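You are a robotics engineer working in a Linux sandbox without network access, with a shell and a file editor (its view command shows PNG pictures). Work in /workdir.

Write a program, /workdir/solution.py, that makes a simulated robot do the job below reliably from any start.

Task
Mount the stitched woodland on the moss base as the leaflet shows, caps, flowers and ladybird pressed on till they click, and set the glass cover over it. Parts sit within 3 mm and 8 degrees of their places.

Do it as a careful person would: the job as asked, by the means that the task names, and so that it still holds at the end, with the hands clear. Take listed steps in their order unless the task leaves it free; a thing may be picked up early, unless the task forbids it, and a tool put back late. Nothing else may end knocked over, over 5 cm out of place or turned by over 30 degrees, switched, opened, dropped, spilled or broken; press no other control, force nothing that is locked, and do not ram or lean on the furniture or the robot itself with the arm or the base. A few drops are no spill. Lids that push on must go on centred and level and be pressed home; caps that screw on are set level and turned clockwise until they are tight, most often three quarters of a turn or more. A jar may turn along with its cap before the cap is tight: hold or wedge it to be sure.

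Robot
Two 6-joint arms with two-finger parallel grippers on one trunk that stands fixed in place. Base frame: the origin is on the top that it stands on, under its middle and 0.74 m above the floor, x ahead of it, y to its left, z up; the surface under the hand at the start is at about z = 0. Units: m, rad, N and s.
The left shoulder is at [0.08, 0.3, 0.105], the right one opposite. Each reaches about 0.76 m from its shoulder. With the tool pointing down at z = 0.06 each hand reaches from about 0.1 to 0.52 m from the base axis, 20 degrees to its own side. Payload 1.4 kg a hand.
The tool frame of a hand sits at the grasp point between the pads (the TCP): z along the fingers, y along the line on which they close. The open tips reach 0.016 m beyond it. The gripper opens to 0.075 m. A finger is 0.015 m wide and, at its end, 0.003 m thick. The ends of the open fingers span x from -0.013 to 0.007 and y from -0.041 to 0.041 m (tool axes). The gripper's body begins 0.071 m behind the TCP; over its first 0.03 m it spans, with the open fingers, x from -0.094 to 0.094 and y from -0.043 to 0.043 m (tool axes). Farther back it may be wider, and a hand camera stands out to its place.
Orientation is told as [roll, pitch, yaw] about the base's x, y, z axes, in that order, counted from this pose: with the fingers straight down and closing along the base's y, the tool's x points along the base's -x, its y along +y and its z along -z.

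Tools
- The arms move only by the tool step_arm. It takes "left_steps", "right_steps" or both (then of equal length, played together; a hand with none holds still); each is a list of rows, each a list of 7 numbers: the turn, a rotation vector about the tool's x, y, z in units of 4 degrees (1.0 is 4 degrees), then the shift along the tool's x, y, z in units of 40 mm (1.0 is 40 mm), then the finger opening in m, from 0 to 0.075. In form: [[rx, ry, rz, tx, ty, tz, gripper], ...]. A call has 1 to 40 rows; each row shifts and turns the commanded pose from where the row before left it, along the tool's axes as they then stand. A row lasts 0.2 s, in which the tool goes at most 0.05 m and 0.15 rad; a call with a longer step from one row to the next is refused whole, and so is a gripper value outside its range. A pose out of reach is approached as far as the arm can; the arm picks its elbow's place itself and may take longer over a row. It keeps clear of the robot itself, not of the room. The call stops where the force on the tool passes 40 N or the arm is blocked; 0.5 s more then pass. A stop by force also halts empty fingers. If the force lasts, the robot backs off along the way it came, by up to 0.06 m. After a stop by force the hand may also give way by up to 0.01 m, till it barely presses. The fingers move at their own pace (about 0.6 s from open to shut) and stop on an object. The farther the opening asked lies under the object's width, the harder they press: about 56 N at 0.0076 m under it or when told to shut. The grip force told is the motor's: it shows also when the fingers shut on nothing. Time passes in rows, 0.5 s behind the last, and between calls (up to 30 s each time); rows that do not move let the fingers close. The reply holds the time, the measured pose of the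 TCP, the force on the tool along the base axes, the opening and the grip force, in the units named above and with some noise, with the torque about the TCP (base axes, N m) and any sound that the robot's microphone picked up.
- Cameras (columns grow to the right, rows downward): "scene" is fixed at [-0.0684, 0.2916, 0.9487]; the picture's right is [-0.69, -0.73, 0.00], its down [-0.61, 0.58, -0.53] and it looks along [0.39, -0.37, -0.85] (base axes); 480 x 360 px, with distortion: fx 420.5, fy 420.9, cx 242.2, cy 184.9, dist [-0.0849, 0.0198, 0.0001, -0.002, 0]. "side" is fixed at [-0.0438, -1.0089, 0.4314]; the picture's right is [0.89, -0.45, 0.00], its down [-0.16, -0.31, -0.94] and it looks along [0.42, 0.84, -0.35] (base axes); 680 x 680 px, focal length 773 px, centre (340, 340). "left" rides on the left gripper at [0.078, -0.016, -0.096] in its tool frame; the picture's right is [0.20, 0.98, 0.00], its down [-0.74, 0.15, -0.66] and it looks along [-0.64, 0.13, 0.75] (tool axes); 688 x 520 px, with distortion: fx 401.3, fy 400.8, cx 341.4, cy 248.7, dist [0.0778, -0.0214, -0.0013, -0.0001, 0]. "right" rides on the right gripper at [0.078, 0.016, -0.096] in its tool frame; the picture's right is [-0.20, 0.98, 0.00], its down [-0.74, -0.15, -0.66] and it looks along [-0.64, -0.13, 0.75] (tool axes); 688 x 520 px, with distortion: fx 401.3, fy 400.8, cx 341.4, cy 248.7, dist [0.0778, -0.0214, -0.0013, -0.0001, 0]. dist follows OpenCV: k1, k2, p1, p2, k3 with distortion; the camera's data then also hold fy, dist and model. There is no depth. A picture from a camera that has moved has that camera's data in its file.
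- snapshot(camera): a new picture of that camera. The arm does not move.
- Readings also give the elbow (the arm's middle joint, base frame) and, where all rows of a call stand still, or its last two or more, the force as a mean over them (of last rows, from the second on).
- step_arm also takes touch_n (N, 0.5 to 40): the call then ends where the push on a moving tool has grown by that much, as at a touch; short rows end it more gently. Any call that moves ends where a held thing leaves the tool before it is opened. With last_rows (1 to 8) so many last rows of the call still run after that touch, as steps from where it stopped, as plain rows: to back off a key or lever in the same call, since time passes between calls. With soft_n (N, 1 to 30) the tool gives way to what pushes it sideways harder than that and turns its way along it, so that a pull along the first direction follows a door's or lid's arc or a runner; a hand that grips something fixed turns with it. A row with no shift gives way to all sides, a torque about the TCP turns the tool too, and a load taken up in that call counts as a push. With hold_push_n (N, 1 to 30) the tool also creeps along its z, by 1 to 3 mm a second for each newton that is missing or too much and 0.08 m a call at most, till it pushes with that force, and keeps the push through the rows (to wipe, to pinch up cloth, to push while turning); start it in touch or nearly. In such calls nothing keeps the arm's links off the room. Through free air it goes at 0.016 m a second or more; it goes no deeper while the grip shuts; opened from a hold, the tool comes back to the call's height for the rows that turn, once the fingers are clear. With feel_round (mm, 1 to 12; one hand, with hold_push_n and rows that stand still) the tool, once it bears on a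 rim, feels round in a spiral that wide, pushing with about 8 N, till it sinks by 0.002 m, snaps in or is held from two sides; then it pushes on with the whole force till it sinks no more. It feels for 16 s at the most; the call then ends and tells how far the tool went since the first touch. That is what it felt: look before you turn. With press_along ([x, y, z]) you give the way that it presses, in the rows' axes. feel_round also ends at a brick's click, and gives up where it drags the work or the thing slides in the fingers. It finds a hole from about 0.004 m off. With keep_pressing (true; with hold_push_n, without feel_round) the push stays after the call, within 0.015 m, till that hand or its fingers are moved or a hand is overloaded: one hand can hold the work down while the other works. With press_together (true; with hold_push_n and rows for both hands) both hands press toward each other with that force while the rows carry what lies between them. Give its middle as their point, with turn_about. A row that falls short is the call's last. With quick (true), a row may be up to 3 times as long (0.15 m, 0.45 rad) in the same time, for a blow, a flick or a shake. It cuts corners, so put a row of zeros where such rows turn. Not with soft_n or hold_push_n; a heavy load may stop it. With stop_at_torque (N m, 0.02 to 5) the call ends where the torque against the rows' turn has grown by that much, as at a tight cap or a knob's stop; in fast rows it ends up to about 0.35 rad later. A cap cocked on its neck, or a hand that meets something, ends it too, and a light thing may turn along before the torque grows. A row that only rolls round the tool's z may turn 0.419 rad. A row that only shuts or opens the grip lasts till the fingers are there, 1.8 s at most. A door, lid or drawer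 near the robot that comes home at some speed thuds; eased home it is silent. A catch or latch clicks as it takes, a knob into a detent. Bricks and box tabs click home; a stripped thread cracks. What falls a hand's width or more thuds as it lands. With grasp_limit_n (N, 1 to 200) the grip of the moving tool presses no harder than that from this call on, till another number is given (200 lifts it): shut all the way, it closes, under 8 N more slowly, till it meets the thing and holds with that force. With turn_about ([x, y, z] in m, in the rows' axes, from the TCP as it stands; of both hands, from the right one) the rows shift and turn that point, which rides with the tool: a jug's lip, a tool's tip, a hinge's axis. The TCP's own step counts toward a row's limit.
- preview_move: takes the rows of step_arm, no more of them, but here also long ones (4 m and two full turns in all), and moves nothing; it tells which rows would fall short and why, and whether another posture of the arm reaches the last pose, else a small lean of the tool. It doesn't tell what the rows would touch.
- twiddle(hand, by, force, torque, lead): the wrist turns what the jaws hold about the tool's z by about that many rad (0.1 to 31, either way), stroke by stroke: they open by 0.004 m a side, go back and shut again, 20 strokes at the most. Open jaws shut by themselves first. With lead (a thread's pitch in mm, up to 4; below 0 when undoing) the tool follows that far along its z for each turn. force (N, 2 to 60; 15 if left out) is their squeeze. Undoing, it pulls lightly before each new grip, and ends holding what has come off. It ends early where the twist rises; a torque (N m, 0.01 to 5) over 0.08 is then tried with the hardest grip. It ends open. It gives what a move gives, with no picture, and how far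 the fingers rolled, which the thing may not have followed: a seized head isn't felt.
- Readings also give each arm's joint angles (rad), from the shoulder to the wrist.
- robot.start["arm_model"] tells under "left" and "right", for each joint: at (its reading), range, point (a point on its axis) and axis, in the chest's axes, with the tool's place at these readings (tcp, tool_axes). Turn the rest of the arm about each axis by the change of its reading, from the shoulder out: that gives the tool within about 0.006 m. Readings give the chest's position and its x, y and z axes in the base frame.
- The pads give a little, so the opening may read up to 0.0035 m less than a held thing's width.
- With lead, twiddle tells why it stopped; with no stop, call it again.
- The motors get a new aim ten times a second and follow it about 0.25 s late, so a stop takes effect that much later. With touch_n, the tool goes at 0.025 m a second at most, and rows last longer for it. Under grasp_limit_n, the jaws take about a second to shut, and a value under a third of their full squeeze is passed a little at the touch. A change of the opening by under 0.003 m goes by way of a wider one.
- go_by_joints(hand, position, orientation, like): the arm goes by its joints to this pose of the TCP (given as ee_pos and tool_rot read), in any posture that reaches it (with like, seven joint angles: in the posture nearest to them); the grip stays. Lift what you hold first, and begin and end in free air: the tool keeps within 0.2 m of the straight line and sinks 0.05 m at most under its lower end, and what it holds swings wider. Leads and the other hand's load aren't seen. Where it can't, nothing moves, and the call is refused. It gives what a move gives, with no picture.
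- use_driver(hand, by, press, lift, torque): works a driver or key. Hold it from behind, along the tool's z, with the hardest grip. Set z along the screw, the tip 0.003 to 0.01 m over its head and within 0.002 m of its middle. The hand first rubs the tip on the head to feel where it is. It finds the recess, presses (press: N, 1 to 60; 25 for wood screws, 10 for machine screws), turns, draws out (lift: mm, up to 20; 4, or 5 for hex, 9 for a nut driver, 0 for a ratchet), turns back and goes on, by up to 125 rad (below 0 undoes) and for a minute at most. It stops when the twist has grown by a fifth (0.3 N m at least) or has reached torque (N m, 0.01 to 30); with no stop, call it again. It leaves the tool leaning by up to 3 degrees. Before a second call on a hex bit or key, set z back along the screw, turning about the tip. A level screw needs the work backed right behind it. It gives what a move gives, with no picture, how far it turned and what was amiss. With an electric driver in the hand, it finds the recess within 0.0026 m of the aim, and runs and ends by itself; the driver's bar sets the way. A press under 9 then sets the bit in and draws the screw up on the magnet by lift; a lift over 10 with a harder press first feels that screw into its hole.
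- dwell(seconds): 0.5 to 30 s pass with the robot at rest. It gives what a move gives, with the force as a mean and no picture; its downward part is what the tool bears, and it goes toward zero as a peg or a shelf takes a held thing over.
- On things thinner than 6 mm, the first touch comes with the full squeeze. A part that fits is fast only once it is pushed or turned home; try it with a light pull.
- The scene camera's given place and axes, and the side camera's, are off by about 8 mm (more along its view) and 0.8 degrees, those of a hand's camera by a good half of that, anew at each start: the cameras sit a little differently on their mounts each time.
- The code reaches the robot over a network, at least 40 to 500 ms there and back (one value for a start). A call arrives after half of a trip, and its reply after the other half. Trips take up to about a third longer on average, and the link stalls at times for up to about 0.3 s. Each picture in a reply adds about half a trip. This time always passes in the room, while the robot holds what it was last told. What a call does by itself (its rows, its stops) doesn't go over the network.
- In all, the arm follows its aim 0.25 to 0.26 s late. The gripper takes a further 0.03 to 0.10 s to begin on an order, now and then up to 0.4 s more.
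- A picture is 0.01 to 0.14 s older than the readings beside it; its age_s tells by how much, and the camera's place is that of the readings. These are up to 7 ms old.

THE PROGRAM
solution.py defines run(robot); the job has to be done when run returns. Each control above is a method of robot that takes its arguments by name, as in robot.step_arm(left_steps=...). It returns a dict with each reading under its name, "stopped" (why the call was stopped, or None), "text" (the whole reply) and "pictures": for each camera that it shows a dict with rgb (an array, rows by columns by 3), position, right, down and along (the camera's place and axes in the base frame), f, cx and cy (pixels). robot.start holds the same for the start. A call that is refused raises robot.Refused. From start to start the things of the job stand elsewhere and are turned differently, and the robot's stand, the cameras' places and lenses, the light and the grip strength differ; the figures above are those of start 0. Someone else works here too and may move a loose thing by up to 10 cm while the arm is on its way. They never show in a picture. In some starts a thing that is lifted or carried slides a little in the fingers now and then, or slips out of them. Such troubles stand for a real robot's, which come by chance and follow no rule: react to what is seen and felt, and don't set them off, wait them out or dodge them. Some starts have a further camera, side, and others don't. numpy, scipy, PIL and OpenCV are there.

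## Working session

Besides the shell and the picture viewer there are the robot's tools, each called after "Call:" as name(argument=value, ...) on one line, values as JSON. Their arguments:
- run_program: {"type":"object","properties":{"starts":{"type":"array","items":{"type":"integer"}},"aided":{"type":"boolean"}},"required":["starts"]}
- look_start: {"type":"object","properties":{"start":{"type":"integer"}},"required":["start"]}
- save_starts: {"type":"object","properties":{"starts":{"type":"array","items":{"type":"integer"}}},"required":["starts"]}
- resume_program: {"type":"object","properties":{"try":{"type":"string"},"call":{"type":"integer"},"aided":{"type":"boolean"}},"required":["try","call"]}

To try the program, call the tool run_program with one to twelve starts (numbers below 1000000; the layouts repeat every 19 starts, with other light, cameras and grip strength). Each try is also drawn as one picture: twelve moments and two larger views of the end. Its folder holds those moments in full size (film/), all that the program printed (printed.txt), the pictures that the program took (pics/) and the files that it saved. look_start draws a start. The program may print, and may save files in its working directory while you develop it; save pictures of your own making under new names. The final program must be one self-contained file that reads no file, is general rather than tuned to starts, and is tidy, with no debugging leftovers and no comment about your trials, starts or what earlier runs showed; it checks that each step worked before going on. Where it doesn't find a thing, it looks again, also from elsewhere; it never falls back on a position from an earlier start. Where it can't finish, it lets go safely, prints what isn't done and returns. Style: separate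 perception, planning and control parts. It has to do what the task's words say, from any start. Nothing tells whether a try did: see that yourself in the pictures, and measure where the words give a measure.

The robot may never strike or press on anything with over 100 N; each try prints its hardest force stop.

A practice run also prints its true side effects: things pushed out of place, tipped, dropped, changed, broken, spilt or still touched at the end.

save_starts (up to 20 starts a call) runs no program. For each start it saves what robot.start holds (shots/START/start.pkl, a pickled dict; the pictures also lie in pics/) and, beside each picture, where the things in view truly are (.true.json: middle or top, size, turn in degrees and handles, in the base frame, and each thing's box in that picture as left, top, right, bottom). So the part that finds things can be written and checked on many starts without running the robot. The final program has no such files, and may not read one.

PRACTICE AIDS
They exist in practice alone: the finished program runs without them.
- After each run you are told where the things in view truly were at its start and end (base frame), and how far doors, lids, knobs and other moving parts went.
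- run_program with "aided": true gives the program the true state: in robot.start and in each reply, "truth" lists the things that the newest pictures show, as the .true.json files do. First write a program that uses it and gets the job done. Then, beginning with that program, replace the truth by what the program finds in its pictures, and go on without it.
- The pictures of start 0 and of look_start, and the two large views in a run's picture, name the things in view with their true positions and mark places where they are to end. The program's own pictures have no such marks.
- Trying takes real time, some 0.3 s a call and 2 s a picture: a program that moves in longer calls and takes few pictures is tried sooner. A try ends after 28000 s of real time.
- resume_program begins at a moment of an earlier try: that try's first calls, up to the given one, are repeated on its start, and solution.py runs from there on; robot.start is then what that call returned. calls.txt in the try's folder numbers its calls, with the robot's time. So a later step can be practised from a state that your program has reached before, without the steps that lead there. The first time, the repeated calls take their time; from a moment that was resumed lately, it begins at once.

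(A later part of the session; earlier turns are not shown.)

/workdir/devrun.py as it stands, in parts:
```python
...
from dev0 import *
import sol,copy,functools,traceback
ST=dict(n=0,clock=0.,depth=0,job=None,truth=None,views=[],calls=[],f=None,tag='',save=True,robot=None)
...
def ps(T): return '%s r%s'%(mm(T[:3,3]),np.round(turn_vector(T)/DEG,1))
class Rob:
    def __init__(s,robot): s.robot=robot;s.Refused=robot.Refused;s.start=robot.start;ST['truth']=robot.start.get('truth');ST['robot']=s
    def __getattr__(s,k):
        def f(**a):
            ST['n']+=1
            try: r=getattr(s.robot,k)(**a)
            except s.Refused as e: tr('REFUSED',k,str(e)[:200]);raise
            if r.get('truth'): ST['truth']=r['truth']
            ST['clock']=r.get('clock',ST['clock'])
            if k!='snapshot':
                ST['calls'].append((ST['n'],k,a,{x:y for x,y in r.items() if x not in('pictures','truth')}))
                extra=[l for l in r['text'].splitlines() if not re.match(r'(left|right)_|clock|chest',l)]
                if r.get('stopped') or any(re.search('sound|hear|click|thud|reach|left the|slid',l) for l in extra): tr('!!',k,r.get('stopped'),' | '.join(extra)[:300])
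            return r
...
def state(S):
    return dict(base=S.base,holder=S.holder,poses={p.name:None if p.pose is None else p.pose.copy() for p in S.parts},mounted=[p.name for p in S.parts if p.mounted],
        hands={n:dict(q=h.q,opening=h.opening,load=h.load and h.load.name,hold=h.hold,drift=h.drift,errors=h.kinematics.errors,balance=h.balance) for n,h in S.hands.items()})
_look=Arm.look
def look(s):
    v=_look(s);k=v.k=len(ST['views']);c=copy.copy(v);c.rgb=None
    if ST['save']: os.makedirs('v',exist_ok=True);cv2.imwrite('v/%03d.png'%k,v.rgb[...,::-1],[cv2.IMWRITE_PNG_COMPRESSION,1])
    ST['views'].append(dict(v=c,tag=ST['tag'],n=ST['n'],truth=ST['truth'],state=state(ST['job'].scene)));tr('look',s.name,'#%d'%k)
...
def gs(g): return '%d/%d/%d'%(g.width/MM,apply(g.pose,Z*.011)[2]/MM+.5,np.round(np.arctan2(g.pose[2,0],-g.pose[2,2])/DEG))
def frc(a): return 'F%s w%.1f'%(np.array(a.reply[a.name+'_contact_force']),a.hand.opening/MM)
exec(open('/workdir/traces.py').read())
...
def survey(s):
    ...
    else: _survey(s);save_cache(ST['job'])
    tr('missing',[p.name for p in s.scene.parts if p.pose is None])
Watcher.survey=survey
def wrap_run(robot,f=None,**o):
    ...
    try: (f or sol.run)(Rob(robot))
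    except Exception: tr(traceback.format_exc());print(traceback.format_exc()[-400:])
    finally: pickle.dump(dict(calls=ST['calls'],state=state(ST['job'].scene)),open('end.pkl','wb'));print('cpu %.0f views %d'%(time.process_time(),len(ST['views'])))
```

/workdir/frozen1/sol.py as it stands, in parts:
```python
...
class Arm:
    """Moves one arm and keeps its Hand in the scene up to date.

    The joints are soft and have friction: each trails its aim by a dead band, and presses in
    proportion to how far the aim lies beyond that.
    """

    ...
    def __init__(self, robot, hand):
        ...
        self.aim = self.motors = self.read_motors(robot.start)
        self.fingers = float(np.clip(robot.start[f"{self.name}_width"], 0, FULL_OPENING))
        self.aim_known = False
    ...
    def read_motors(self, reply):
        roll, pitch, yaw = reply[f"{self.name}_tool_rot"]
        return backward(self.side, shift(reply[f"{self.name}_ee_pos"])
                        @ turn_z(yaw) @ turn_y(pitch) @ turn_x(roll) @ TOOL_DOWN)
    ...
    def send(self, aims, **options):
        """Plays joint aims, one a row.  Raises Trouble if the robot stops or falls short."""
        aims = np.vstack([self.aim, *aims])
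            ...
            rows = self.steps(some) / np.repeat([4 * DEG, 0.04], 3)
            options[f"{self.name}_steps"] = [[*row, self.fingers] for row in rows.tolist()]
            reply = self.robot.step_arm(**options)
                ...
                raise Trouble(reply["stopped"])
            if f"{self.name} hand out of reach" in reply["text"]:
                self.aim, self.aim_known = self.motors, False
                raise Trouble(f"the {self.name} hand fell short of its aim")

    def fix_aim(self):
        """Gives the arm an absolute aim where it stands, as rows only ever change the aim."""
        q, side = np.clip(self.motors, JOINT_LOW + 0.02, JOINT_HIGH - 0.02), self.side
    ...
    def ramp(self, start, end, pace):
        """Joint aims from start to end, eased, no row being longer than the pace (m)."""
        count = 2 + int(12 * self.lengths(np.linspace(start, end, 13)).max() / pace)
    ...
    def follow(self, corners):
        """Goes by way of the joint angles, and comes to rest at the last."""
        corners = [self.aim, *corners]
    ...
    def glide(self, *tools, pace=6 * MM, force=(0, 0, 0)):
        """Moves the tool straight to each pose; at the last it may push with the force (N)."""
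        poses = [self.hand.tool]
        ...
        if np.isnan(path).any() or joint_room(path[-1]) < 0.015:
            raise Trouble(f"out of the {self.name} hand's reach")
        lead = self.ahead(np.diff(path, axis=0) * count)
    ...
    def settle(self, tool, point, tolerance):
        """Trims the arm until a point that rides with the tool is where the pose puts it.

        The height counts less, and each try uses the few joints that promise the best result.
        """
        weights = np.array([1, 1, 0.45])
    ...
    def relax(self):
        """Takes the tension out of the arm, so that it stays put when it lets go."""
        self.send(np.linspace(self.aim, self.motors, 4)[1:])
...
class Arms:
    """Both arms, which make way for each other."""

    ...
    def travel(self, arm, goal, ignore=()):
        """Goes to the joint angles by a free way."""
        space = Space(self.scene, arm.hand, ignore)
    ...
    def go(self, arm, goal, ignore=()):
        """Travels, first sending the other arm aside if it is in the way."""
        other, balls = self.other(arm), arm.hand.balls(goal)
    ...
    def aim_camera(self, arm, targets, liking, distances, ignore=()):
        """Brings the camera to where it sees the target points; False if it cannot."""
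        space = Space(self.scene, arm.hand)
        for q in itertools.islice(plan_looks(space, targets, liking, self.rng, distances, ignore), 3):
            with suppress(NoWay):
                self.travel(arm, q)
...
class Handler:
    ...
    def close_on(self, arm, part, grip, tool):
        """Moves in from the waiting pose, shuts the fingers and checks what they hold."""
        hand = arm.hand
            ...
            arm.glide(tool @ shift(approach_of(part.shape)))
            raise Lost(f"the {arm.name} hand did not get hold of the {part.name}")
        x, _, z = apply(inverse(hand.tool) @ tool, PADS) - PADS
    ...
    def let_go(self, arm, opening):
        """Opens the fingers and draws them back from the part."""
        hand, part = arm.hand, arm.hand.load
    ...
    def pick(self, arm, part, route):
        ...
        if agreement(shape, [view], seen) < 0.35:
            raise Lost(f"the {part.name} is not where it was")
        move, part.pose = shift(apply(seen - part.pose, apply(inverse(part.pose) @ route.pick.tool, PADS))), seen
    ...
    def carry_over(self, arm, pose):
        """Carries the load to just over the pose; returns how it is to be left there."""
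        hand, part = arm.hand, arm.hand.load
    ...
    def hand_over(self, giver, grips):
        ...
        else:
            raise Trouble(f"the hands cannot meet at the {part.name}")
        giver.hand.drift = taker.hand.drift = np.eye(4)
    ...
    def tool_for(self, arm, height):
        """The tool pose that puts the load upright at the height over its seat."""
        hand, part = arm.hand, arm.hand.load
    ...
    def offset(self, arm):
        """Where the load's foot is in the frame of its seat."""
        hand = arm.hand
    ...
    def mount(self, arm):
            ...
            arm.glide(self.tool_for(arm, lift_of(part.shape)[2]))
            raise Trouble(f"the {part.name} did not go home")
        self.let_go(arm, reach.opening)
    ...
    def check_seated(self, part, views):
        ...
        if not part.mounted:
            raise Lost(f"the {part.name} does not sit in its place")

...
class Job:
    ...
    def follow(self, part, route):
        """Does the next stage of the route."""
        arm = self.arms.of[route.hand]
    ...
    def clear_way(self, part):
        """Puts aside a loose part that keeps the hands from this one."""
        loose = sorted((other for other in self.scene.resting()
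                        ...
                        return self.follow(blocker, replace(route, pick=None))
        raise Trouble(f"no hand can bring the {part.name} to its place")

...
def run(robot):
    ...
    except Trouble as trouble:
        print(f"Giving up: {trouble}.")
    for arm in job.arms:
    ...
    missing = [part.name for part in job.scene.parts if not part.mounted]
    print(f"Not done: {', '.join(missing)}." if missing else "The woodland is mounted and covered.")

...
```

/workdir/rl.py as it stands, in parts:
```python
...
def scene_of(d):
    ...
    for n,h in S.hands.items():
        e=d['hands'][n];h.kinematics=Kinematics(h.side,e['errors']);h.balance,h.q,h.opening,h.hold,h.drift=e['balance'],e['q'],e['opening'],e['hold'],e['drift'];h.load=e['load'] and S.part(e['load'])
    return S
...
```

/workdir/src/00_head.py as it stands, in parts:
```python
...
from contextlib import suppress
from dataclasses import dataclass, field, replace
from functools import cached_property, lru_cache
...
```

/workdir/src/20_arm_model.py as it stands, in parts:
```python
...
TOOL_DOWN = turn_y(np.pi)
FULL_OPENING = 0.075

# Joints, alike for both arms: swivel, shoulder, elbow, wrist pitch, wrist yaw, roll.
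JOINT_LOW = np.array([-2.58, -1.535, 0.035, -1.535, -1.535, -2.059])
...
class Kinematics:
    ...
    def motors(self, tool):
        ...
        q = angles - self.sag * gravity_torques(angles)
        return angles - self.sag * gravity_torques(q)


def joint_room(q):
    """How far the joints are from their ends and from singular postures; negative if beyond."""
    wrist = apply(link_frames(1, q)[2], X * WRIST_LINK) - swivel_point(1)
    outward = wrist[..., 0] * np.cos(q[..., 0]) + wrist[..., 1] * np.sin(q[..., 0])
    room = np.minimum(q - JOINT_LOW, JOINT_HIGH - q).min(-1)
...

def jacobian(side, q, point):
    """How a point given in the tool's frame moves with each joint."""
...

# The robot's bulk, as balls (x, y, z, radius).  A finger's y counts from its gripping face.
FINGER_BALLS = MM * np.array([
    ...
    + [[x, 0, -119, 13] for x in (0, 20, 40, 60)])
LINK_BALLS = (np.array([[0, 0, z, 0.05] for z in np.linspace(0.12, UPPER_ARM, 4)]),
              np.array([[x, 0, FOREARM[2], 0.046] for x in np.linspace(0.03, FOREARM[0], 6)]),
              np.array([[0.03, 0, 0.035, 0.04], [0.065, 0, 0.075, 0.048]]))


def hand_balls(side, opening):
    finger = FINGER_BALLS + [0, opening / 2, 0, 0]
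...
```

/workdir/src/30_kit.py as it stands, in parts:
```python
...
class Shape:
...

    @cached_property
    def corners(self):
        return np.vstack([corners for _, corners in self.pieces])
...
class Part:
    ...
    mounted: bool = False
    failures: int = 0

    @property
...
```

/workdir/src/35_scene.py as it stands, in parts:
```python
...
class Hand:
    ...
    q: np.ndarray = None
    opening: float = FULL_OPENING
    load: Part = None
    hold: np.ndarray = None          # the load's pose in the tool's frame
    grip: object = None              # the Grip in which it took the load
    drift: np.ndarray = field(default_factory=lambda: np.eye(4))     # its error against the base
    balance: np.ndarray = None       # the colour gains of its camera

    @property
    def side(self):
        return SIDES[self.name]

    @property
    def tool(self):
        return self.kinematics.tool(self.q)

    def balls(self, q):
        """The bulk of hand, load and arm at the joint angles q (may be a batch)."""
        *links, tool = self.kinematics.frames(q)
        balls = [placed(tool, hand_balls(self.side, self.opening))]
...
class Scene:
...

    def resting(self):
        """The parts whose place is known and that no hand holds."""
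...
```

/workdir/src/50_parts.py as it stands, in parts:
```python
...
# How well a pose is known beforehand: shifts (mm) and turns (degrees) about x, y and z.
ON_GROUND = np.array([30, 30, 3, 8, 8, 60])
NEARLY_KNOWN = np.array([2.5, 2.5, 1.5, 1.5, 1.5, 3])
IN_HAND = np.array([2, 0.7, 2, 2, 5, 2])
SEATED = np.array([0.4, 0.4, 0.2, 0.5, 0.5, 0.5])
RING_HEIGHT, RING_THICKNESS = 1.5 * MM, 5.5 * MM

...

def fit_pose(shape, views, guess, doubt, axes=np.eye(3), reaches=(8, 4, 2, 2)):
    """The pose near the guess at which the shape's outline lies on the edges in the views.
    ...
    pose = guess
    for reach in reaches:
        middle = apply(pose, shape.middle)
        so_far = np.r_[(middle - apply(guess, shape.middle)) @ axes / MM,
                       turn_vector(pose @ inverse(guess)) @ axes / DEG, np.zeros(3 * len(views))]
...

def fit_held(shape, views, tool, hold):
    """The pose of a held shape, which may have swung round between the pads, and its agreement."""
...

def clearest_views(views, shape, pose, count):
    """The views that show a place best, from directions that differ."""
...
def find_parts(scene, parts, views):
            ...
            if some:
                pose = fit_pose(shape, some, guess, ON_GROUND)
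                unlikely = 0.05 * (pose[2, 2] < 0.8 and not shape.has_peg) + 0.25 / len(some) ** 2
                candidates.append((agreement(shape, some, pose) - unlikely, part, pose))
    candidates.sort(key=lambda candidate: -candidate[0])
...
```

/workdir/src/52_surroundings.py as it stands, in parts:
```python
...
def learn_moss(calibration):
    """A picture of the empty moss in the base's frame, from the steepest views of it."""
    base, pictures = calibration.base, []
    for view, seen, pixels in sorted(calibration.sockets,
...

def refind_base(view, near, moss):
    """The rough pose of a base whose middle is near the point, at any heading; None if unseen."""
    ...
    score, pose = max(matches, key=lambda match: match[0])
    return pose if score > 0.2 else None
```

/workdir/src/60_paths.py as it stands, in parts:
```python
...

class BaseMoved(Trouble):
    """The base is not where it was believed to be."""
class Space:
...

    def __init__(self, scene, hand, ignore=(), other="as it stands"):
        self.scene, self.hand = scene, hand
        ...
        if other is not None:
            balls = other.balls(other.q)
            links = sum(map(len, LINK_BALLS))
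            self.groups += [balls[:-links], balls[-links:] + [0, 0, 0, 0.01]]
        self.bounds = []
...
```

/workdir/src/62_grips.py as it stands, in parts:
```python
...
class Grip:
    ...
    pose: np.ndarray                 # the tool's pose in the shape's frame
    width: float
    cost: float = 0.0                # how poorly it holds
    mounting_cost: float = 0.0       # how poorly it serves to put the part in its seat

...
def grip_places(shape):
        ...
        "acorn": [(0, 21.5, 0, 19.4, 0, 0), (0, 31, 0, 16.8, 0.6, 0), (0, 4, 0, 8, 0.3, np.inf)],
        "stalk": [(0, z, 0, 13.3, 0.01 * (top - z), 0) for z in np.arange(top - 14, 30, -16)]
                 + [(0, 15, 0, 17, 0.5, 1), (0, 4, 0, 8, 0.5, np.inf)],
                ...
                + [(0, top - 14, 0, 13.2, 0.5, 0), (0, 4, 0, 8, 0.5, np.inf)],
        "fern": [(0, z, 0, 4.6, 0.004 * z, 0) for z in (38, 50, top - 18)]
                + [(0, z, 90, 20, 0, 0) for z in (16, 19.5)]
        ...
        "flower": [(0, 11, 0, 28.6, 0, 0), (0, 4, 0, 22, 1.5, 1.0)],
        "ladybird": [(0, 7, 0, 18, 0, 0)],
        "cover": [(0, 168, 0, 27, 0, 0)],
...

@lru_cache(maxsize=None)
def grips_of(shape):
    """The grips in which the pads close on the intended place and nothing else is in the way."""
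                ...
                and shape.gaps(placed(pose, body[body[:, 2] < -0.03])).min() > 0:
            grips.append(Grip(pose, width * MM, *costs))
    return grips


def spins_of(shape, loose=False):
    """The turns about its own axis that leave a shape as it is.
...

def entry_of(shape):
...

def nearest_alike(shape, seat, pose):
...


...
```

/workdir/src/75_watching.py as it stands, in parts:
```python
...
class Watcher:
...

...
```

View /workdir/v/a.png

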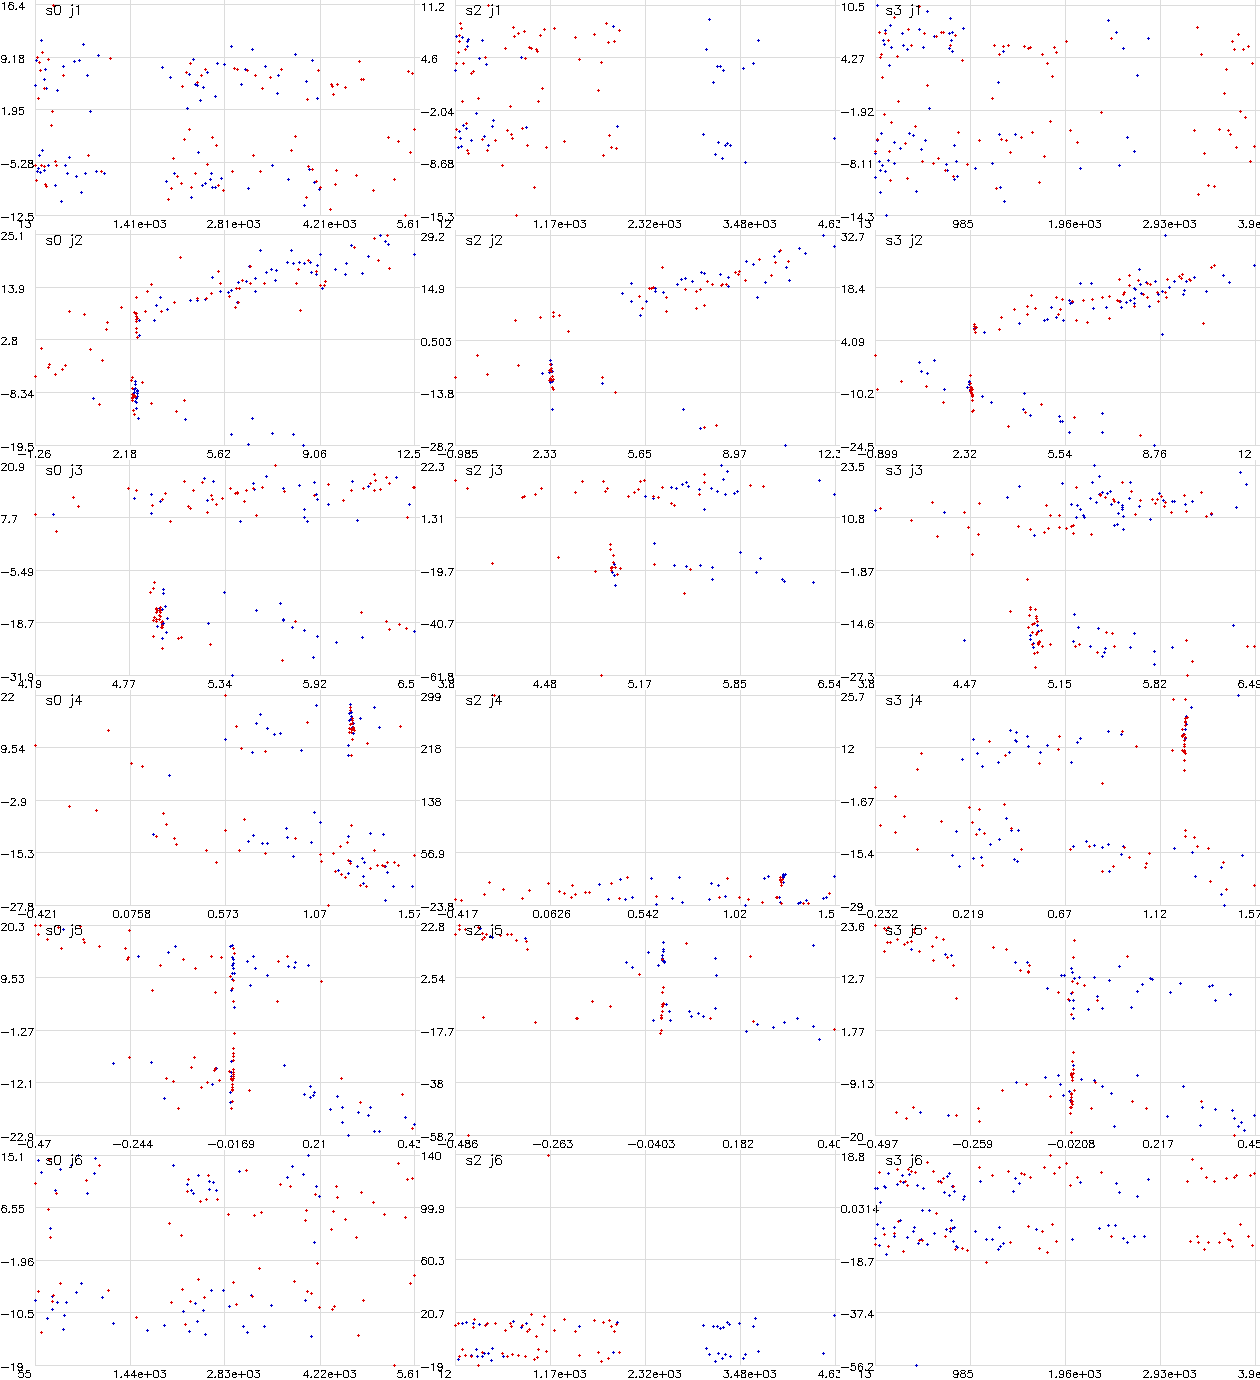

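```bash
cd /workdir && cat > t_aim7.py <<'E'
from t_aim import *
def f(r):
    r=r*U;r[:,3:6]=r[:,3:6].round(4);r[:,:3]=(r[:,:3]/DEG).round(2)*DEG;return r/U
from scipy.optimize import least_squares as ls
def fit(R,name):
    R=np.array(R);print(name,len(R))
    for j in range(6):
        k=~np.isnan(R[:,j]);y,t,sg=R[k,j]/MM,R[k,6+j],R[k,12+j];A=np.c_[sg,sg*abs(t),t]
        x=ls(lambda x:np.r_[A@x-y,.01*x],[5,0,0],loss='cauchy',f_scale=2).x;print('  j%d n%d'%(j+1,k.sum()),x.round(2),'mad %.1f'%(1.48*np.median(abs(A@x-y))),end='')
    print()
run=int(sys.argv[1])
for s in map(int,sys.argv[2:]):
    d=rdir(run,s);OO=series(d,f);C=pickle.load(open(d+'/end.pkl','rb'))['calls'];nx={a[0]:b for a,b in zip(C,C[1:])};R1=[];R2=[];R3=[]
    for h in SIDES:
        O=[o for o in OO if o[1]==h]
        for p,o in zip(O,O[1:]):
            n,_,A,m,r,k=o;A=np.vstack([p[2][-1:],A]);d=A[-1]-A[max(0,len(A)-9)]
            if k: continue
            if len(A)>10 and abs(A[-1]-A[-3]).max()<1e-6:
                R1.append(np.r_[np.where(abs(d)>.03,A[-1]-m,np.nan),gravity_torques(m),np.sign(d)])
                if n in nx and h+'_steps' not in nx[n][2] and nx[n][1]=='step_arm':
                    r=nx[n][3];m=backward(SIDES[h],shift(r[h+'_ee_pos'])@rot(r[h+'_tool_rot']));R2.append(np.r_[np.where(abs(d)>.03,A[-1]-m,np.nan),gravity_torques(m),np.sign(d)])
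            elif len(A)>4:
                d=m-p[3];R3.append(np.r_[np.where(abs(d)>.006,A[-1]-m,np.nan),gravity_torques(m),np.sign(d)])
    fit(R1,'fast');fit(R2,'settled');fit(R3,'slow')
E
python3 t_aim7.py 13 0 2 3
```

```text
fast 197
  j1 n155 [6.93 0.   0.  ] mad 2.3  j2 n146 [ 4.11  1.77 -0.14] mad 2.2  j3 n135 [ 3.64  2.29 -0.45] mad 2.8  j4 n121 [ 7.08  7.37 -0.96] mad 3.5  j5 n124 [10.89 10.51 -9.27] mad 3.0  j6 n123 [9.28 0.   0.  ] mad 3.6
settled 103
  j1 n81 [6.32 0.   0.  ] mad 1.9  j2 n81 [ 3.78  1.78 -0.15] mad 2.2  j3 n78 [-0.25  2.73 -0.46] mad 3.0  j4 n71 [ 9.46  5.56 -1.  ] mad 3.6  j5 n67 [10.83  9.55 -8.4 ] mad 2.1  j6 n69 [8.66 0.   0.  ] mad 3.7
slow 682
  j1 n133 [6.98 0.   0.  ] mad 2.5  j2 n234 [ 4.4   1.92 -0.3 ] mad 3.7  j3 n243 [ 2.37  2.62 -0.43] mad 5.0  j4 n275 [ 7.93  9.82 -1.6 ] mad 6.8  j5 n182 [ 10.88  13.87 -11.6 ] mad 4.0  j6 n159 [10.9  0.   0. ] mad 5.6
fast 130
  j1 n104 [5.89 0.   0.  ] mad 2.1  j2 n95 [ 3.22  2.08 -0.31] mad 2.4  j3 n80 [ 7.86  1.54 -0.64] mad 3.3  j4 n68 [ 5.74 10.39 -0.37] mad 5.9  j5 n79 [ 9.7  17.3  -5.47] mad 2.2  j6 n90 [11.52  0.    0.  ] mad 2.4
settled 81
  j1 n65 [5.82 0.   0.  ] mad 2.0  j2 n70 [ 3.1   2.05 -0.38] mad 2.5  j3 n60 [ 8.94  1.16 -0.69] mad 3.0  j4 n52 [6.11 6.48 0.36] mad 5.2  j5 n56 [ 9.02 17.98 -7.92] mad 2.1  j6 n62 [11.27  0.    0.  ] mad 2.8
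slow 1121
  j1 n164 [6.21 0.   0.  ] mad 1.8  j2 n323 [ 4.91  1.72 -0.17] mad 4.9  j3 n379 [15.25  0.89 -0.05] mad 6.3  j4 n407 [12.14  7.77 -4.47] mad 8.4  j5 n281 [11.5  14.25 -2.1 ] mad 3.5  j6 n151 [11.02  0.    0.  ] mad 3.5
fast 203
  j1 n151 [6.23 0.   0.  ] mad 2.3  j2 n145 [ 3.73  2.08 -0.41] mad 2.5  j3 n150 [ 6.36  1.9  -0.54] mad 3.4  j4 n121 [ 8.85  6.08 -0.26] mad 4.1  j5 n137 [10.03 16.59 -6.4 ] mad 3.5  j6 n146 [10.74  0.    0.  ] mad 3.4
settled 128
  j1 n96 [5.55 0.   0.  ] mad 1.8  j2 n100 [ 3.18  2.09 -0.45] mad 2.4  j3 n102 [ 5.22  1.91 -0.59] mad 3.9  j4 n88 [ 7.28  7.76 -0.58] mad 4.5  j5 n90 [ 9.3  17.45 -7.05] mad 3.3  j6 n94 [10.8  0.   0. ] mad 3.1
slow 1364
  j1 n315 [6.11 0.   0.  ] mad 2.3  j2 n465 [ 7.47  1.47 -0.13] mad 4.5  j3 n462 [12.15  1.   -0.28] mad 6.0  j4 n584 [11.04  4.73 -1.35] mad 6.4  j5 n405 [10.36 13.25 -5.14] mad 4.0  j6 n320 [8.89 0.   0.  ] mad 3.9
```

```bash
cd /workdir && cat > t_aim8.py <<'E'
from t_aim import *
from plot import *
def f(r):
    r=r*U;r[:,3:6]=r[:,3:6].round(4);r[:,:3]=(r[:,:3]/DEG).round(2)*DEG;return r/U
def J6(s,q):
    T=forward(s,q);return np.array([np.r_[(t-T)[:3,3],turn_vector(t@inverse(T))] for t in forward(s,q+np.eye(6)*1e-3)])/1e-3
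R=[]
for si,s in enumerate((0,2,3)):
    for n,h,A,m,r,k in series(rdir(13,s),f):
        R.append(np.r_[A[-1]-m,-J6(SIDES[h],m)@np.r_[r[h+'_contact_force'],r[h+'_moment']],si])
R=np.array(R)
ims=[scat(R[:,j]/MM,R[:,6+j],R[:,12],'j%d'%(j+1),(560,400),xl=tuple(np.percentile(R[:,j]/MM,[.2,99.8])),yl=tuple(np.percentile(R[:,6+j],[.2,99.8]))) for j in range(6)];grid([ims[:3],ims[3:]])
E
python3 t_aim8.py
```

```text
(no output)
```

View /workdir/v/a.png

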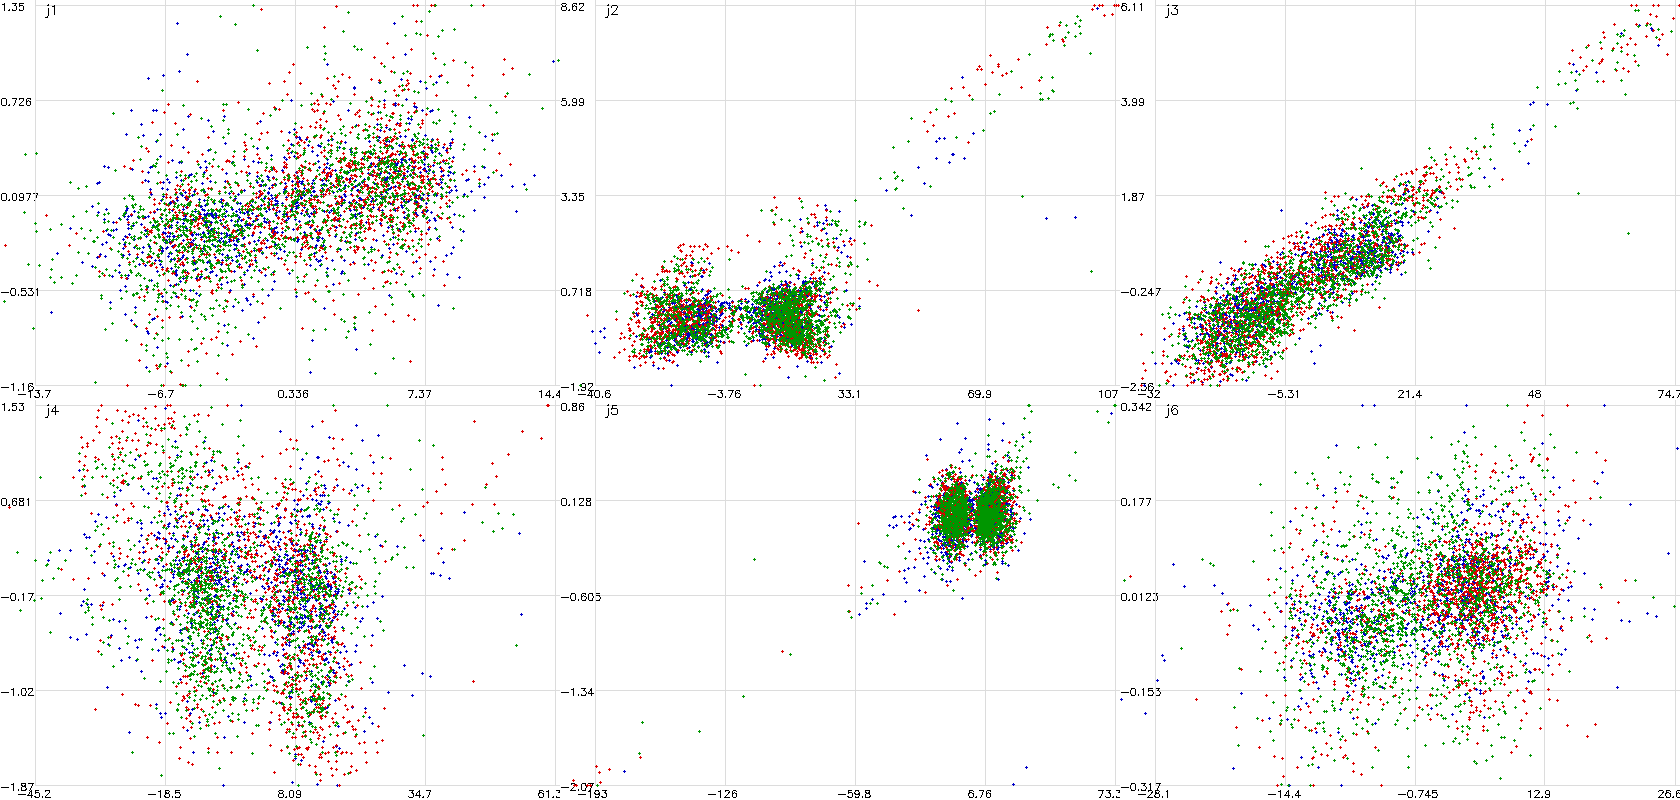

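```bash
cd /workdir && for s in 0 3; do grep -h -B9 -A6 -- "-15\. *\]" runs/013_start$s/trace.txt | grep -v "look\|measure_load\|travel" | cut -c1-5,19-150 | head -52; done; cat tmp/chain1.log
```

```text
 157   glide right miss [-2.2  3.4 -0.2] F[-3.5 -1.9 -2.5] w18.0 
 158   anchored right True drift@base [-0.3  0.5  1.2] r[ 0.1 -0.  -0.1]
 159   anchored left True drift@base [-0.8  0.3  0.3] r[-0.1 -0.1  0.2]
 159   measure offset [-3.5 -2.8 15.8] tilt 1.0
 166   settle right miss [-1.2  1.2 -0. ]
 167   glide right miss [-0.4  0.2  1.6] F[2.3 1.7 0.5] w17.7 
 168   glide right miss [-1.6  0.7 -0.3] F[ 1.7 -0.7 17.9] w17.7 [ -0.  -0. -15.]
 169   anchored right True drift@base [0.7 1.9 2.1] r[ 0.2  0.  -0.5]
 170   anchored left True drift@base [-0.8  0.1  0.2] r[-0.1 -0.1  0.2]
 170   measure offset [ 0.  -0.4  0.6] tilt 1.2
--
 195   glide right miss [-0.6  2.   0.7] F[1.5 1.9 0.6] w18.0 
 196   anchored right True drift@base [-0.4  0.9 -0.1] r[-0.1 -0.2 -0.2]
 197   anchored left True drift@base [-1.1 -0.8  0.3] r[-0.1 -0.3  0.2]
 197   measure offset [-2.8 -0.6 15.9] tilt 0.8
 204   settle right miss [-1.2  1.4  0.3]
 205   glide right miss [-0.9  0.2  0.5] F[-0.4 -0.5  1.1] w18.0 
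 206   glide right miss [-0.8  0.4 -1.6] F[ 0.7  0.6 17.2] w18.0 [ -0.  -0. -15.]
 207   anchored right True drift@base [0.3 1.9 0.8] r[-0.1 -0.1 -0.5]
 208   anchored left True drift@base [-1.3 -1.   0.6] r[ 0.1 -0.2  0.3]
 208   measure offset [-1.8  9.4 -2.2] tilt 16.1
 209   glide right miss [ 4.4  3.8 -7.7] F[-4.2 -0.7 -5.2] w18.0 
 210   anchored right True drift@base [ 1.3  3.  -3.6] r[2.5 1.  1.3]
 211   anchored left True drift@base [ 1.6 -0.6 -4. ] r[1.8 0.7 1.5]
 211   measure offset [-3.5 10.7  2. ] tilt 11.6
 218   settle right miss [-0.9  0.6 -0.1]
 219   glide right miss [-3.   3.3 -1. ] F[-4.2 -1.5 -0.3] w18.0 
 220   glide right miss [-0.1  4.1 -1.9] F[-3.9  0.  14. ] w18.0 [ -0.  -0. -15.]
 221   anchored right True drift@base [3.6 2.  2.2] r[ 0.  -0.2  2.1]
 222   anchored left False drift@base [ 1.6 -0.6 -4. ] r[1.8 0.7 1.5]
 222   measure offset [-1.2  2.4  7.1] tilt 5.0
 223   glide right miss [-2.5  3.8 -1.5] F[-4.  -1.9 -0.3] w18.0 
 224   anchored right True drift@base [2.4 4.6 1.1] r[ 0.8 -0.1  2.2]
 225   anchored left False drift@base [ 1.6 -0.6 -4. ] r[1.8 0.7 1.5]
 225   measure offset [-5.3  2.  12.7] tilt 5.3
 232   settle right miss [0.1 0.9 0.4]
 233   glide right miss [-1.6  3.7  0.9] F[-4.5 -0.8  1.8] w18.0 
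 234   glide right miss [-0.   4.1  2.8] F[ 2.1  1.5 20.1] w18.0 [ -0.  -0. -15.]
 235   anchored right True drift@base [3.8 2.  3.1] r[ 0.1 -0.3  2. ]
 236   anchored left False drift@base [ 1.6 -0.6 -4. ] r[1.8 0.7 1.5]
 236   measure offset [-3.1 -3.   6.1] tilt 0.7
--
 242   glide right miss [-2.8  3.1 -0. ] F[-0.5 -0.5  2.1] w18.0 
 243   anchored right True drift@base [ 5.8  3.  -0.1] r[0.1 0.1 1.7]
 244   anchored left True drift@base [ 3.8 -0.1  0.9] r[-0.   0.1  2.2]
 244   measure offset [-5.3 -2.6 16.4] tilt 7.3
 251   settle right miss [-0.9  0.6  0.8]
 252   glide right miss [-3.7  3.9  4. ] F[-3.5 -4.1  4.1] w18.0 
 253   glide right miss [-4.4  2.7  3.7] F[ 0.1 -3.2 22.4] w18.0 [ -0.  -0. -15.]
 254   anchored right True drift@base [3.1 3.6 5.7] r[0.6 0.6 2. ]
 255   anchored left True drift@base [3.5 0.  0.5] r[-0.   0.   2.2]
 255   measure offset [-14.9  -3.5  12. ] tilt 19.9
 272   glide left miss [-1.2 -3.  -0.7] F[-2.8  2.6 -1.6] w17.8 
 273   anchored left True drift@base [-1.3 -0.9 -0.9] r[ 0.2  0.  -0.1]
 274   anchored right True drift@base [-0.7 -1.3  1.5] r[ 0.2 -0.1 -0.2]
 274   measure offset [ 4.4 -2.2 13.3] tilt 2.3
 281   settle left miss [-1.9  1.3  0.8]
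 282   glide left miss [-1.9 -2.5  4. ] F[-3.9  3.5 -0.4] w17.8 
 283   glide left miss [-3.4 -2.2  6.4] F[-2.3  0.2 21.3] w17.8 [ -0.  -0. -15.]
 284   anchored left True drift@base [-0.9  1.2  1.6] r[ 0.5 -0.2  0.1]
 285   anchored right True drift@base [-0.7 -1.2  1.6] r[ 0.2 -0.1 -0.1]
 285   measure offset [ 3.6 -2.2  8.6] tilt 1.5
 286   glide left miss [ 1.8 -3.1  2.5] F[ 2.1 -3.1  1.1] w17.8 
 287   anchored left True drift@base [-1.1 -0.9 -1. ] r[ 0.   0.1 -0.1]
 288   anchored right True drift@base [-0.8 -1.5  1.5] r[ 0.2 -0.1 -0.1]
 288   measure offset [ 3.5 -1.2 14.7] tilt 1.3
 295   settle left miss [-0.4 -0.2  1.4]
 296   glide left miss [ 0.7 -0.4  3.6] F[ 2.7 -2.5  1.9] w17.8 
 297   glide left miss [-1.7 -1.5  6.5] F[ 1.1 -2.3 16.7] w17.8 [ -0.  -0. -15.]
 298   anchored left True drift@base [-1.2  2.6  0.7] r[ 0.5 -0.3  0.3]
 299   anchored right True drift@base [-0.8 -1.5  1.6] r[ 0.2 -0.1 -0.1]
 299   measure offset [3.7 0.9 7. ] tilt 5.2
--
 306   glide left miss [-0.9 -2.5  1.2] F[ 3.  -4.7  0.8] w17.8 
 307   anchored left True drift@base [-0.8 -0.8 -1.8] r[-0.1  0.1 -0.1]
 308   anchored right True drift@base [-1.6 -1.7  0.7] r[-0.1 -0.1 -0. ]
 308   measure offset [ 4.4 -0.9 15.5] tilt 1.0
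 315   settle left miss [-0.9  0.6 -1.3]
 316   glide left miss [ 0.2 -2.2  1.2] F[ 2.6 -3.3  1. ] w17.8 
 317   glide left miss [-0.4 -1.6  2.4] F[ 1.6 -2.9 13.7] w17.8 [ -0.  -0. -15.]
 318   anchored left True drift@base [-0.5  0.1 -0.1] r[ 0.  -0.1 -0. ]
 319   anchored right True drift@base [-0.9 -1.4  0.9] r[-0.1 -0.1 -0.1]
 319   measure offset [4.1 0.9 1.2] tilt 0.9
 320   glide left miss [ 1.5 -1.8 -0.5] F[ 0.2  0.6 -2.9] w17.8 
 321   anchored left True drift@base [-0.7 -0.6 -1.8] r[-0.1 -0.  -0. ]
 322   anchored right True drift@base [-1.1 -1.4  0.8] r[-0.1 -0.1 -0.1]
 322   measure offset [ 2.6  1.3 12.7] tilt 0.8
 329   settle left miss [ 0.  -0.6  0.2]
 330   glide left miss [ 1.8 -1.5  1.9] F[ 2.4 -3.4  0.3] w17.8 
 331   glide left miss [-2.   1.2 -0.5] F[ 2.3 -2.2 13.4] w17.8 [ -0.  -0. -15.]
 332   anchored left True drift@base [-1.1  0.8 -0.3] r[ 0.1 -0.1  0.2]
 333   anchored right True drift@base [-0.9 -1.4  1.1] r[-0.1 -0.1 -0.1]
 333   measure offset [ 0.2 -0.2 -1.7] tilt 1.0
--
 402   glide left miss [-0.7 -1.3 -0.9] F[-2.7  4.  -1.6] w17.8 
 403   anchored left False drift@base [-1.9  0.6 -0.8] r[-0.  -0.4 -0.1]
 404   anchored right True drift@base [-2.2 -0.6  1. ] r[ 0.2 -0.  -0.1]
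 404   measure offset [  7.7 -16.   19.1] tilt 36.1
 411   settle left miss [ 0.6 -1.2  1. ]
 412   glide left miss [ 1.1 -0.7  1.2] F[0.4 4.5 0.3] w17.8 
 413   glide left miss [-0.5 -1.9  1.7] F[-1.3  0.2 16.2] w17.8 [ -0.  -0. -15.]
 414   anchored left True drift@base [-2.5  2.3  3.6] r[ 0.4 -0.7 -0.2]
 415   anchored right True drift@base [-2.2 -0.7  1.1] r[ 0.2 -0.1 -0.1]
 415   measure offset [-3.  16.3 10.7] tilt 37.8
277 of 413
20 5 0.3375
```

```bash
cd /workdir && cp -r src tmp/src_013 && cat > src/70_arm.py <<'E'
# =============================================================================================
# Control: moving the arms
# =============================================================================================

ROW_UNITS = np.repeat([4 * DEG, 0.04], 3)
ROW_GRAIN = np.repeat([0.01 * DEG, 0.1 * MM], 3)     # the robot rounds each row to this


def step_between(a, b):
    """The turn and the shift, along its own axes, that take pose a to pose b."""
    step = inverse(a) @ b
    return np.r_[turn_vector(step), step[:3, 3]]


class Arm:
    """Moves one arm and keeps its Hand in the scene up to date.

    The joints are soft and have friction: each trails its aim by a dead band that grows with
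    its load, and presses in proportion to how far the aim lies beyond that.
    """

    STIFFNESS = np.array([80, 80, 80, 10, 10, 10])               # N m per rad
    DEAD_BAND = MM * np.array([5.2, 3.8, 4, 7.5, 9.5, 10])
    LOAD_BAND = MM * np.array([0, 1.9, 2.1, 7, 15, 0])           # per N m
    DROOP = MM * np.array([0, 0.3, 0.5, 1, 7, 0])                # per N m
    GEAR_PLAY = MM * np.array([2.3, 0.8, 0.5, 0.6, 0.8, 1.3])
    JERK = MM * np.array([3, 4, 4, 1.5, 1.5])                    # the least a joint moves surely

    def __init__(self, robot, hand):
        self.robot, self.hand, self.name, self.side = robot, hand, hand.name, hand.side
        self.motors, self.slack = self.read_motors(robot.start), np.zeros(6)
        self.fingers = float(np.clip(robot.start[f"{self.name}_width"], 0, FULL_OPENING))
        self.clicked = False
        self.lose_aim()
        self.note(robot.start)

    def read_motors(self, reply):
        roll, pitch, yaw = reply[f"{self.name}_tool_rot"]
        return backward(self.side, shift(reply[f"{self.name}_ee_pos"])
                        @ turn_z(yaw) @ turn_y(pitch) @ turn_x(roll) @ TOOL_DOWN)

    def lose_aim(self):
        self.aim, self.aim_known = self.motors, False

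    def note(self, reply):
        before, self.motors = self.motors, self.read_motors(reply)
        moved = abs(self.motors - before)
        self.slack = np.clip(self.slack + np.sign(self.trail) * moved * (moved > 2.5 * MM),
                             -self.GEAR_PLAY, self.GEAR_PLAY)
        self.hand.q, self.hand.opening = self.motors - self.slack, reply[f"{self.name}_width"]
        self.clicked |= "click" in reply.get("text", "")

    @property
    def trail(self):
        return self.aim - self.motors

    def lengths(self, aims):
        """How far the tool goes from each aim to the next, counting its turn."""
        tools = forward(self.side, aims)
        steps = np.array(list(map(step_between, tools, tools[1:])))
        return np.maximum(norm(steps[:, :3], axis=1) / 3, norm(steps[:, 3:], axis=1))

    def send(self, aims):
        """Plays joint aims, one a row.  Raises Trouble if the robot stops or falls short."""
        aims = np.vstack([self.aim, *aims])
        aims = np.vstack([np.linspace(a, b, 2 + int(length / 0.045))[1:]
                          for a, b, length in zip(aims, aims[1:], self.lengths(aims))])
        for first in range(0, len(aims), 40):
            command, rows = forward(self.side, self.aim), []
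            for tool in forward(self.side, aims[first:first + 40]):
                step = np.rint(step_between(command, tool) / ROW_GRAIN) * ROW_GRAIN
                command = command @ shift(step[3:]) @ turn(step[:3])
                rows.append([*(step / ROW_UNITS).tolist(), self.fingers])
            try:
                reply = self.robot.step_arm(**{f"{self.name}_steps": rows})
            except self.robot.Refused as refusal:
                raise Trouble(str(refusal)) from refusal
            self.aim = backward(self.side, command)
            self.note(reply)
            if reply["stopped"] or f"{self.name} hand out of reach" in reply["text"]:
                self.lose_aim()
                raise Trouble(reply["stopped"] or f"the {self.name} hand fell short of its aim")

    def fix_aim(self):
        """Gives the arm an absolute aim where it stands, as rows only ever change the aim."""
        q, side = np.clip(self.motors, JOINT_LOW + 0.02, JOINT_HIGH - 0.02), self.side
        r = forward(side, q) @ TOOL_DOWN
        angles = [np.arctan2(r[2, 1], r[2, 2]), -np.arcsin(r[2, 0]), np.arctan2(r[1, 0], r[0, 0])]
        position, angles = r[:3, 3].round(3).tolist(), np.round(angles, 3).tolist()
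        like = np.array([-side * q[0], q[1], 0, q[2], q[3], side * q[4] + np.pi / 2, -side * q[5]])
        with suppress(self.robot.Refused):
            reply = self.robot.go_by_joints(hand=self.name, position=position, orientation=angles,
                                            like=like.tolist())
            self.aim = self.read_motors({f"{self.name}_ee_pos": position,
                                         f"{self.name}_tool_rot": angles})
            self.aim_known = not reply["stopped"]
            self.note(reply)

    def strain(self, q, force):
        """How far the aim must lie beyond the joint angles for the pads to push with the force."""
        return force @ self.hand.kinematics.jacobian(q, PADS) / self.STIFFNESS

    def lead(self, q, way):
        """How far the aim must lead the joints at q for each to go its way, from -1 to 1."""
        burden = self.strain(q, -Z * self.hand.load.shape.weight) if self.hand.load else 0
        torques = gravity_torques(q)
        band = self.DEAD_BAND + self.LOAD_BAND * abs(torques + burden * self.STIFFNESS)
        return way * band - self.DROOP * torques - burden

    def ramp(self, start, end, pace):
        """Joint aims from start to end, eased, no row being longer than the pace (m)."""
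        count = 2 + int(12 * self.lengths(np.linspace(start, end, 13)).max() / pace)
        speeds = np.r_[1, [2] * (count - 2), 1, 0.3]
        return list(start + (end - start) * (np.cumsum(speeds) / speeds.sum())[:, None])

    def follow(self, corners):
        """Goes by way of the joint angles, and comes to rest at the last."""
        aims = [self.aim] + [b + self.lead(b, np.clip((b - a) / 0.01, -0.9, 0.9))
                             for a, b in zip([self.motors, *corners], corners)]
        pace = 0.04 if self.hand.load is None else 0.028
        self.send([aim for a, b in zip(aims, aims[1:]) for aim in self.ramp(a, b, pace)]
                  + 2 * aims[-1:])

    def glide(self, *tools, pace=6 * MM, force=0 * Z):
        """Moves the tool straight to each pose; at the last it may push with the force (N)."""
        poses = [self.hand.tool]
        for tool in tools:
            start = poses[-1]
            swing, way = np.split(step_between(start, tool), 2)
            count = 2 + int(max(norm(way), norm(swing) / 6) / pace)
            poses += [start @ shift(way * share) @ turn(swing * share)
                      for share in np.linspace(0, 1, count + 1)[1:]]
        path = self.hand.kinematics.motors(np.array(poses))
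        if np.isnan(path).any() or joint_room(path[-1]) < 0.02:
            raise Trouble(f"out of the {self.name} hand's reach")
        ways = np.clip(np.diff(path, axis=0) * count / (2 * MM), -1, 1)
        aims = [self.motors + self.lead(self.motors, 0.8 * ways[0])]
        aims += [q + self.lead(q, way) + self.GEAR_PLAY * way for q, way in zip(path[1:], ways)]
        rising = np.linspace(0, 1, 2 + int(norm(force) / 5))[1:, None]
        self.send([*aims, *(aims[-1] + self.strain(path[-1], force) * rising)])

    def trim(self, move, rows):
        """Moves some joints a little, while the others stay stuck by their friction."""
        way = np.sign(move)
        taut = way * np.clip(way * self.trail, *(way * self.lead(self.motors, way * [[0.9], [1.6]])))
        start = self.motors + np.where(way, taut, (self.trail + self.lead(self.motors, 0)) / 2)
        self.send([*np.linspace(start, start + move, rows), start + move])

    def settle(self, tool, point, tolerance, weights=np.diag([1, 1, 0.6])):
        """Trims the arm until a point that rides with the tool is where the pose puts it.

        The miss is weighted by the matrix.  Each try uses the few joints that promise the most.
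        """
        for _ in range(6):
            miss = weights @ apply(tool - self.hand.tool, point)
            if norm(miss) < tolerance:
                return
            slopes, choices = weights @ self.hand.kinematics.jacobian(self.hand.q, point), []
            for used in itertools.product((0, 1), repeat=5):
                some = slopes[:, :5] * used
                move = np.linalg.solve(some.T @ some + 0.03 ** 2 * np.eye(5), some.T @ miss)
                left = np.r_[miss - some @ move, 0.03 * move, norm(some, axis=0) * self.JERK]
                choices.append((norm(left), np.r_[move, 0]))
            self.trim(min(choices[1:], key=lambda choice: choice[0])[1], 3)
            tolerance *= 1.1

    def dip_slope(self, point):
        """How a point that rides with the tool moves when the shoulder alone turns."""
        return self.hand.kinematics.jacobian(self.hand.q, point)[:, 1]

    def dip(self, point, depth):
        """Lowers the point by the shoulder alone, which is the arm's most exact movement."""
        self.trim(np.eye(6)[1] * depth / -self.dip_slope(point)[2], 2 + int(abs(depth) / (2.5 * MM)))

    def relax(self):
        """Takes the tension out of the arm, so that it stays put when it lets go."""
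        self.send(np.linspace(self.aim, self.motors, 4)[1:])

    def set_fingers(self, opening):
        opening = float(np.clip(opening, 0, FULL_OPENING))
        if opening != self.fingers:
            self.fingers = opening
            self.send([self.aim])

    def look(self):
        picture = self.robot.snapshot(camera=self.name)["pictures"][self.name]
        view = View(self.name, picture, self.hand.opening, self.hand.balance)
        self.motors = view.q
        self.hand.q = view.q = view.q - self.slack
        view.pose = self.hand.tool @ self.hand.kinematics.mount
        return view


class Arms:
    """Both arms, which make way for each other."""

    def __init__(self, robot, scene, rng):
        self.scene, self.rng = scene, rng
        self.of = {hand: Arm(robot, hand) for hand in scene.hands.values()}

    def __iter__(self):
        return iter(self.of.values())

    def other(self, arm):
        return self.of[self.scene.other(arm.hand)]

    def travel(self, arm, goal):
        """Goes to the joint angles by a free way."""
        if not joint_room(goal) > 0:
            raise Trouble(f"out of the {arm.name} hand's reach")
        space = Space(self.scene, arm.hand)
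        if not arm.aim_known and space.clearance(arm.hand.q[None])[0] > 5 * MM:
            arm.fix_aim()
        arm.follow(plan_path(space, goal, self.rng))

    def park(self, arm, swivel=0.8):
        self.travel(arm, np.array([swivel * arm.side, -0.3, 1.35, 1.3, 0, 0]))

    def go(self, arm, goal):
        """Travels, first sending the other arm aside if it is in the way."""
        other, balls = self.other(arm), arm.hand.balls(goal)
        for gap, swivel in ((0.1, 0.8), (0.05, 1.5)):
            if not ball_gaps(balls, other.hand.balls(other.hand.q)).min() < gap:
                with suppress(NoWay):
                    return self.travel(arm, goal)
            self.park(other, swivel)
        return self.travel(arm, goal)

    def aim_camera(self, arm, targets, liking, distances, ignore=(), berth=0.03):
        """Brings the camera to where it sees the target points; False if it cannot.

        It stays the berth away from the other arm.
        """
        space = Space(self.scene, arm.hand, berth=berth)
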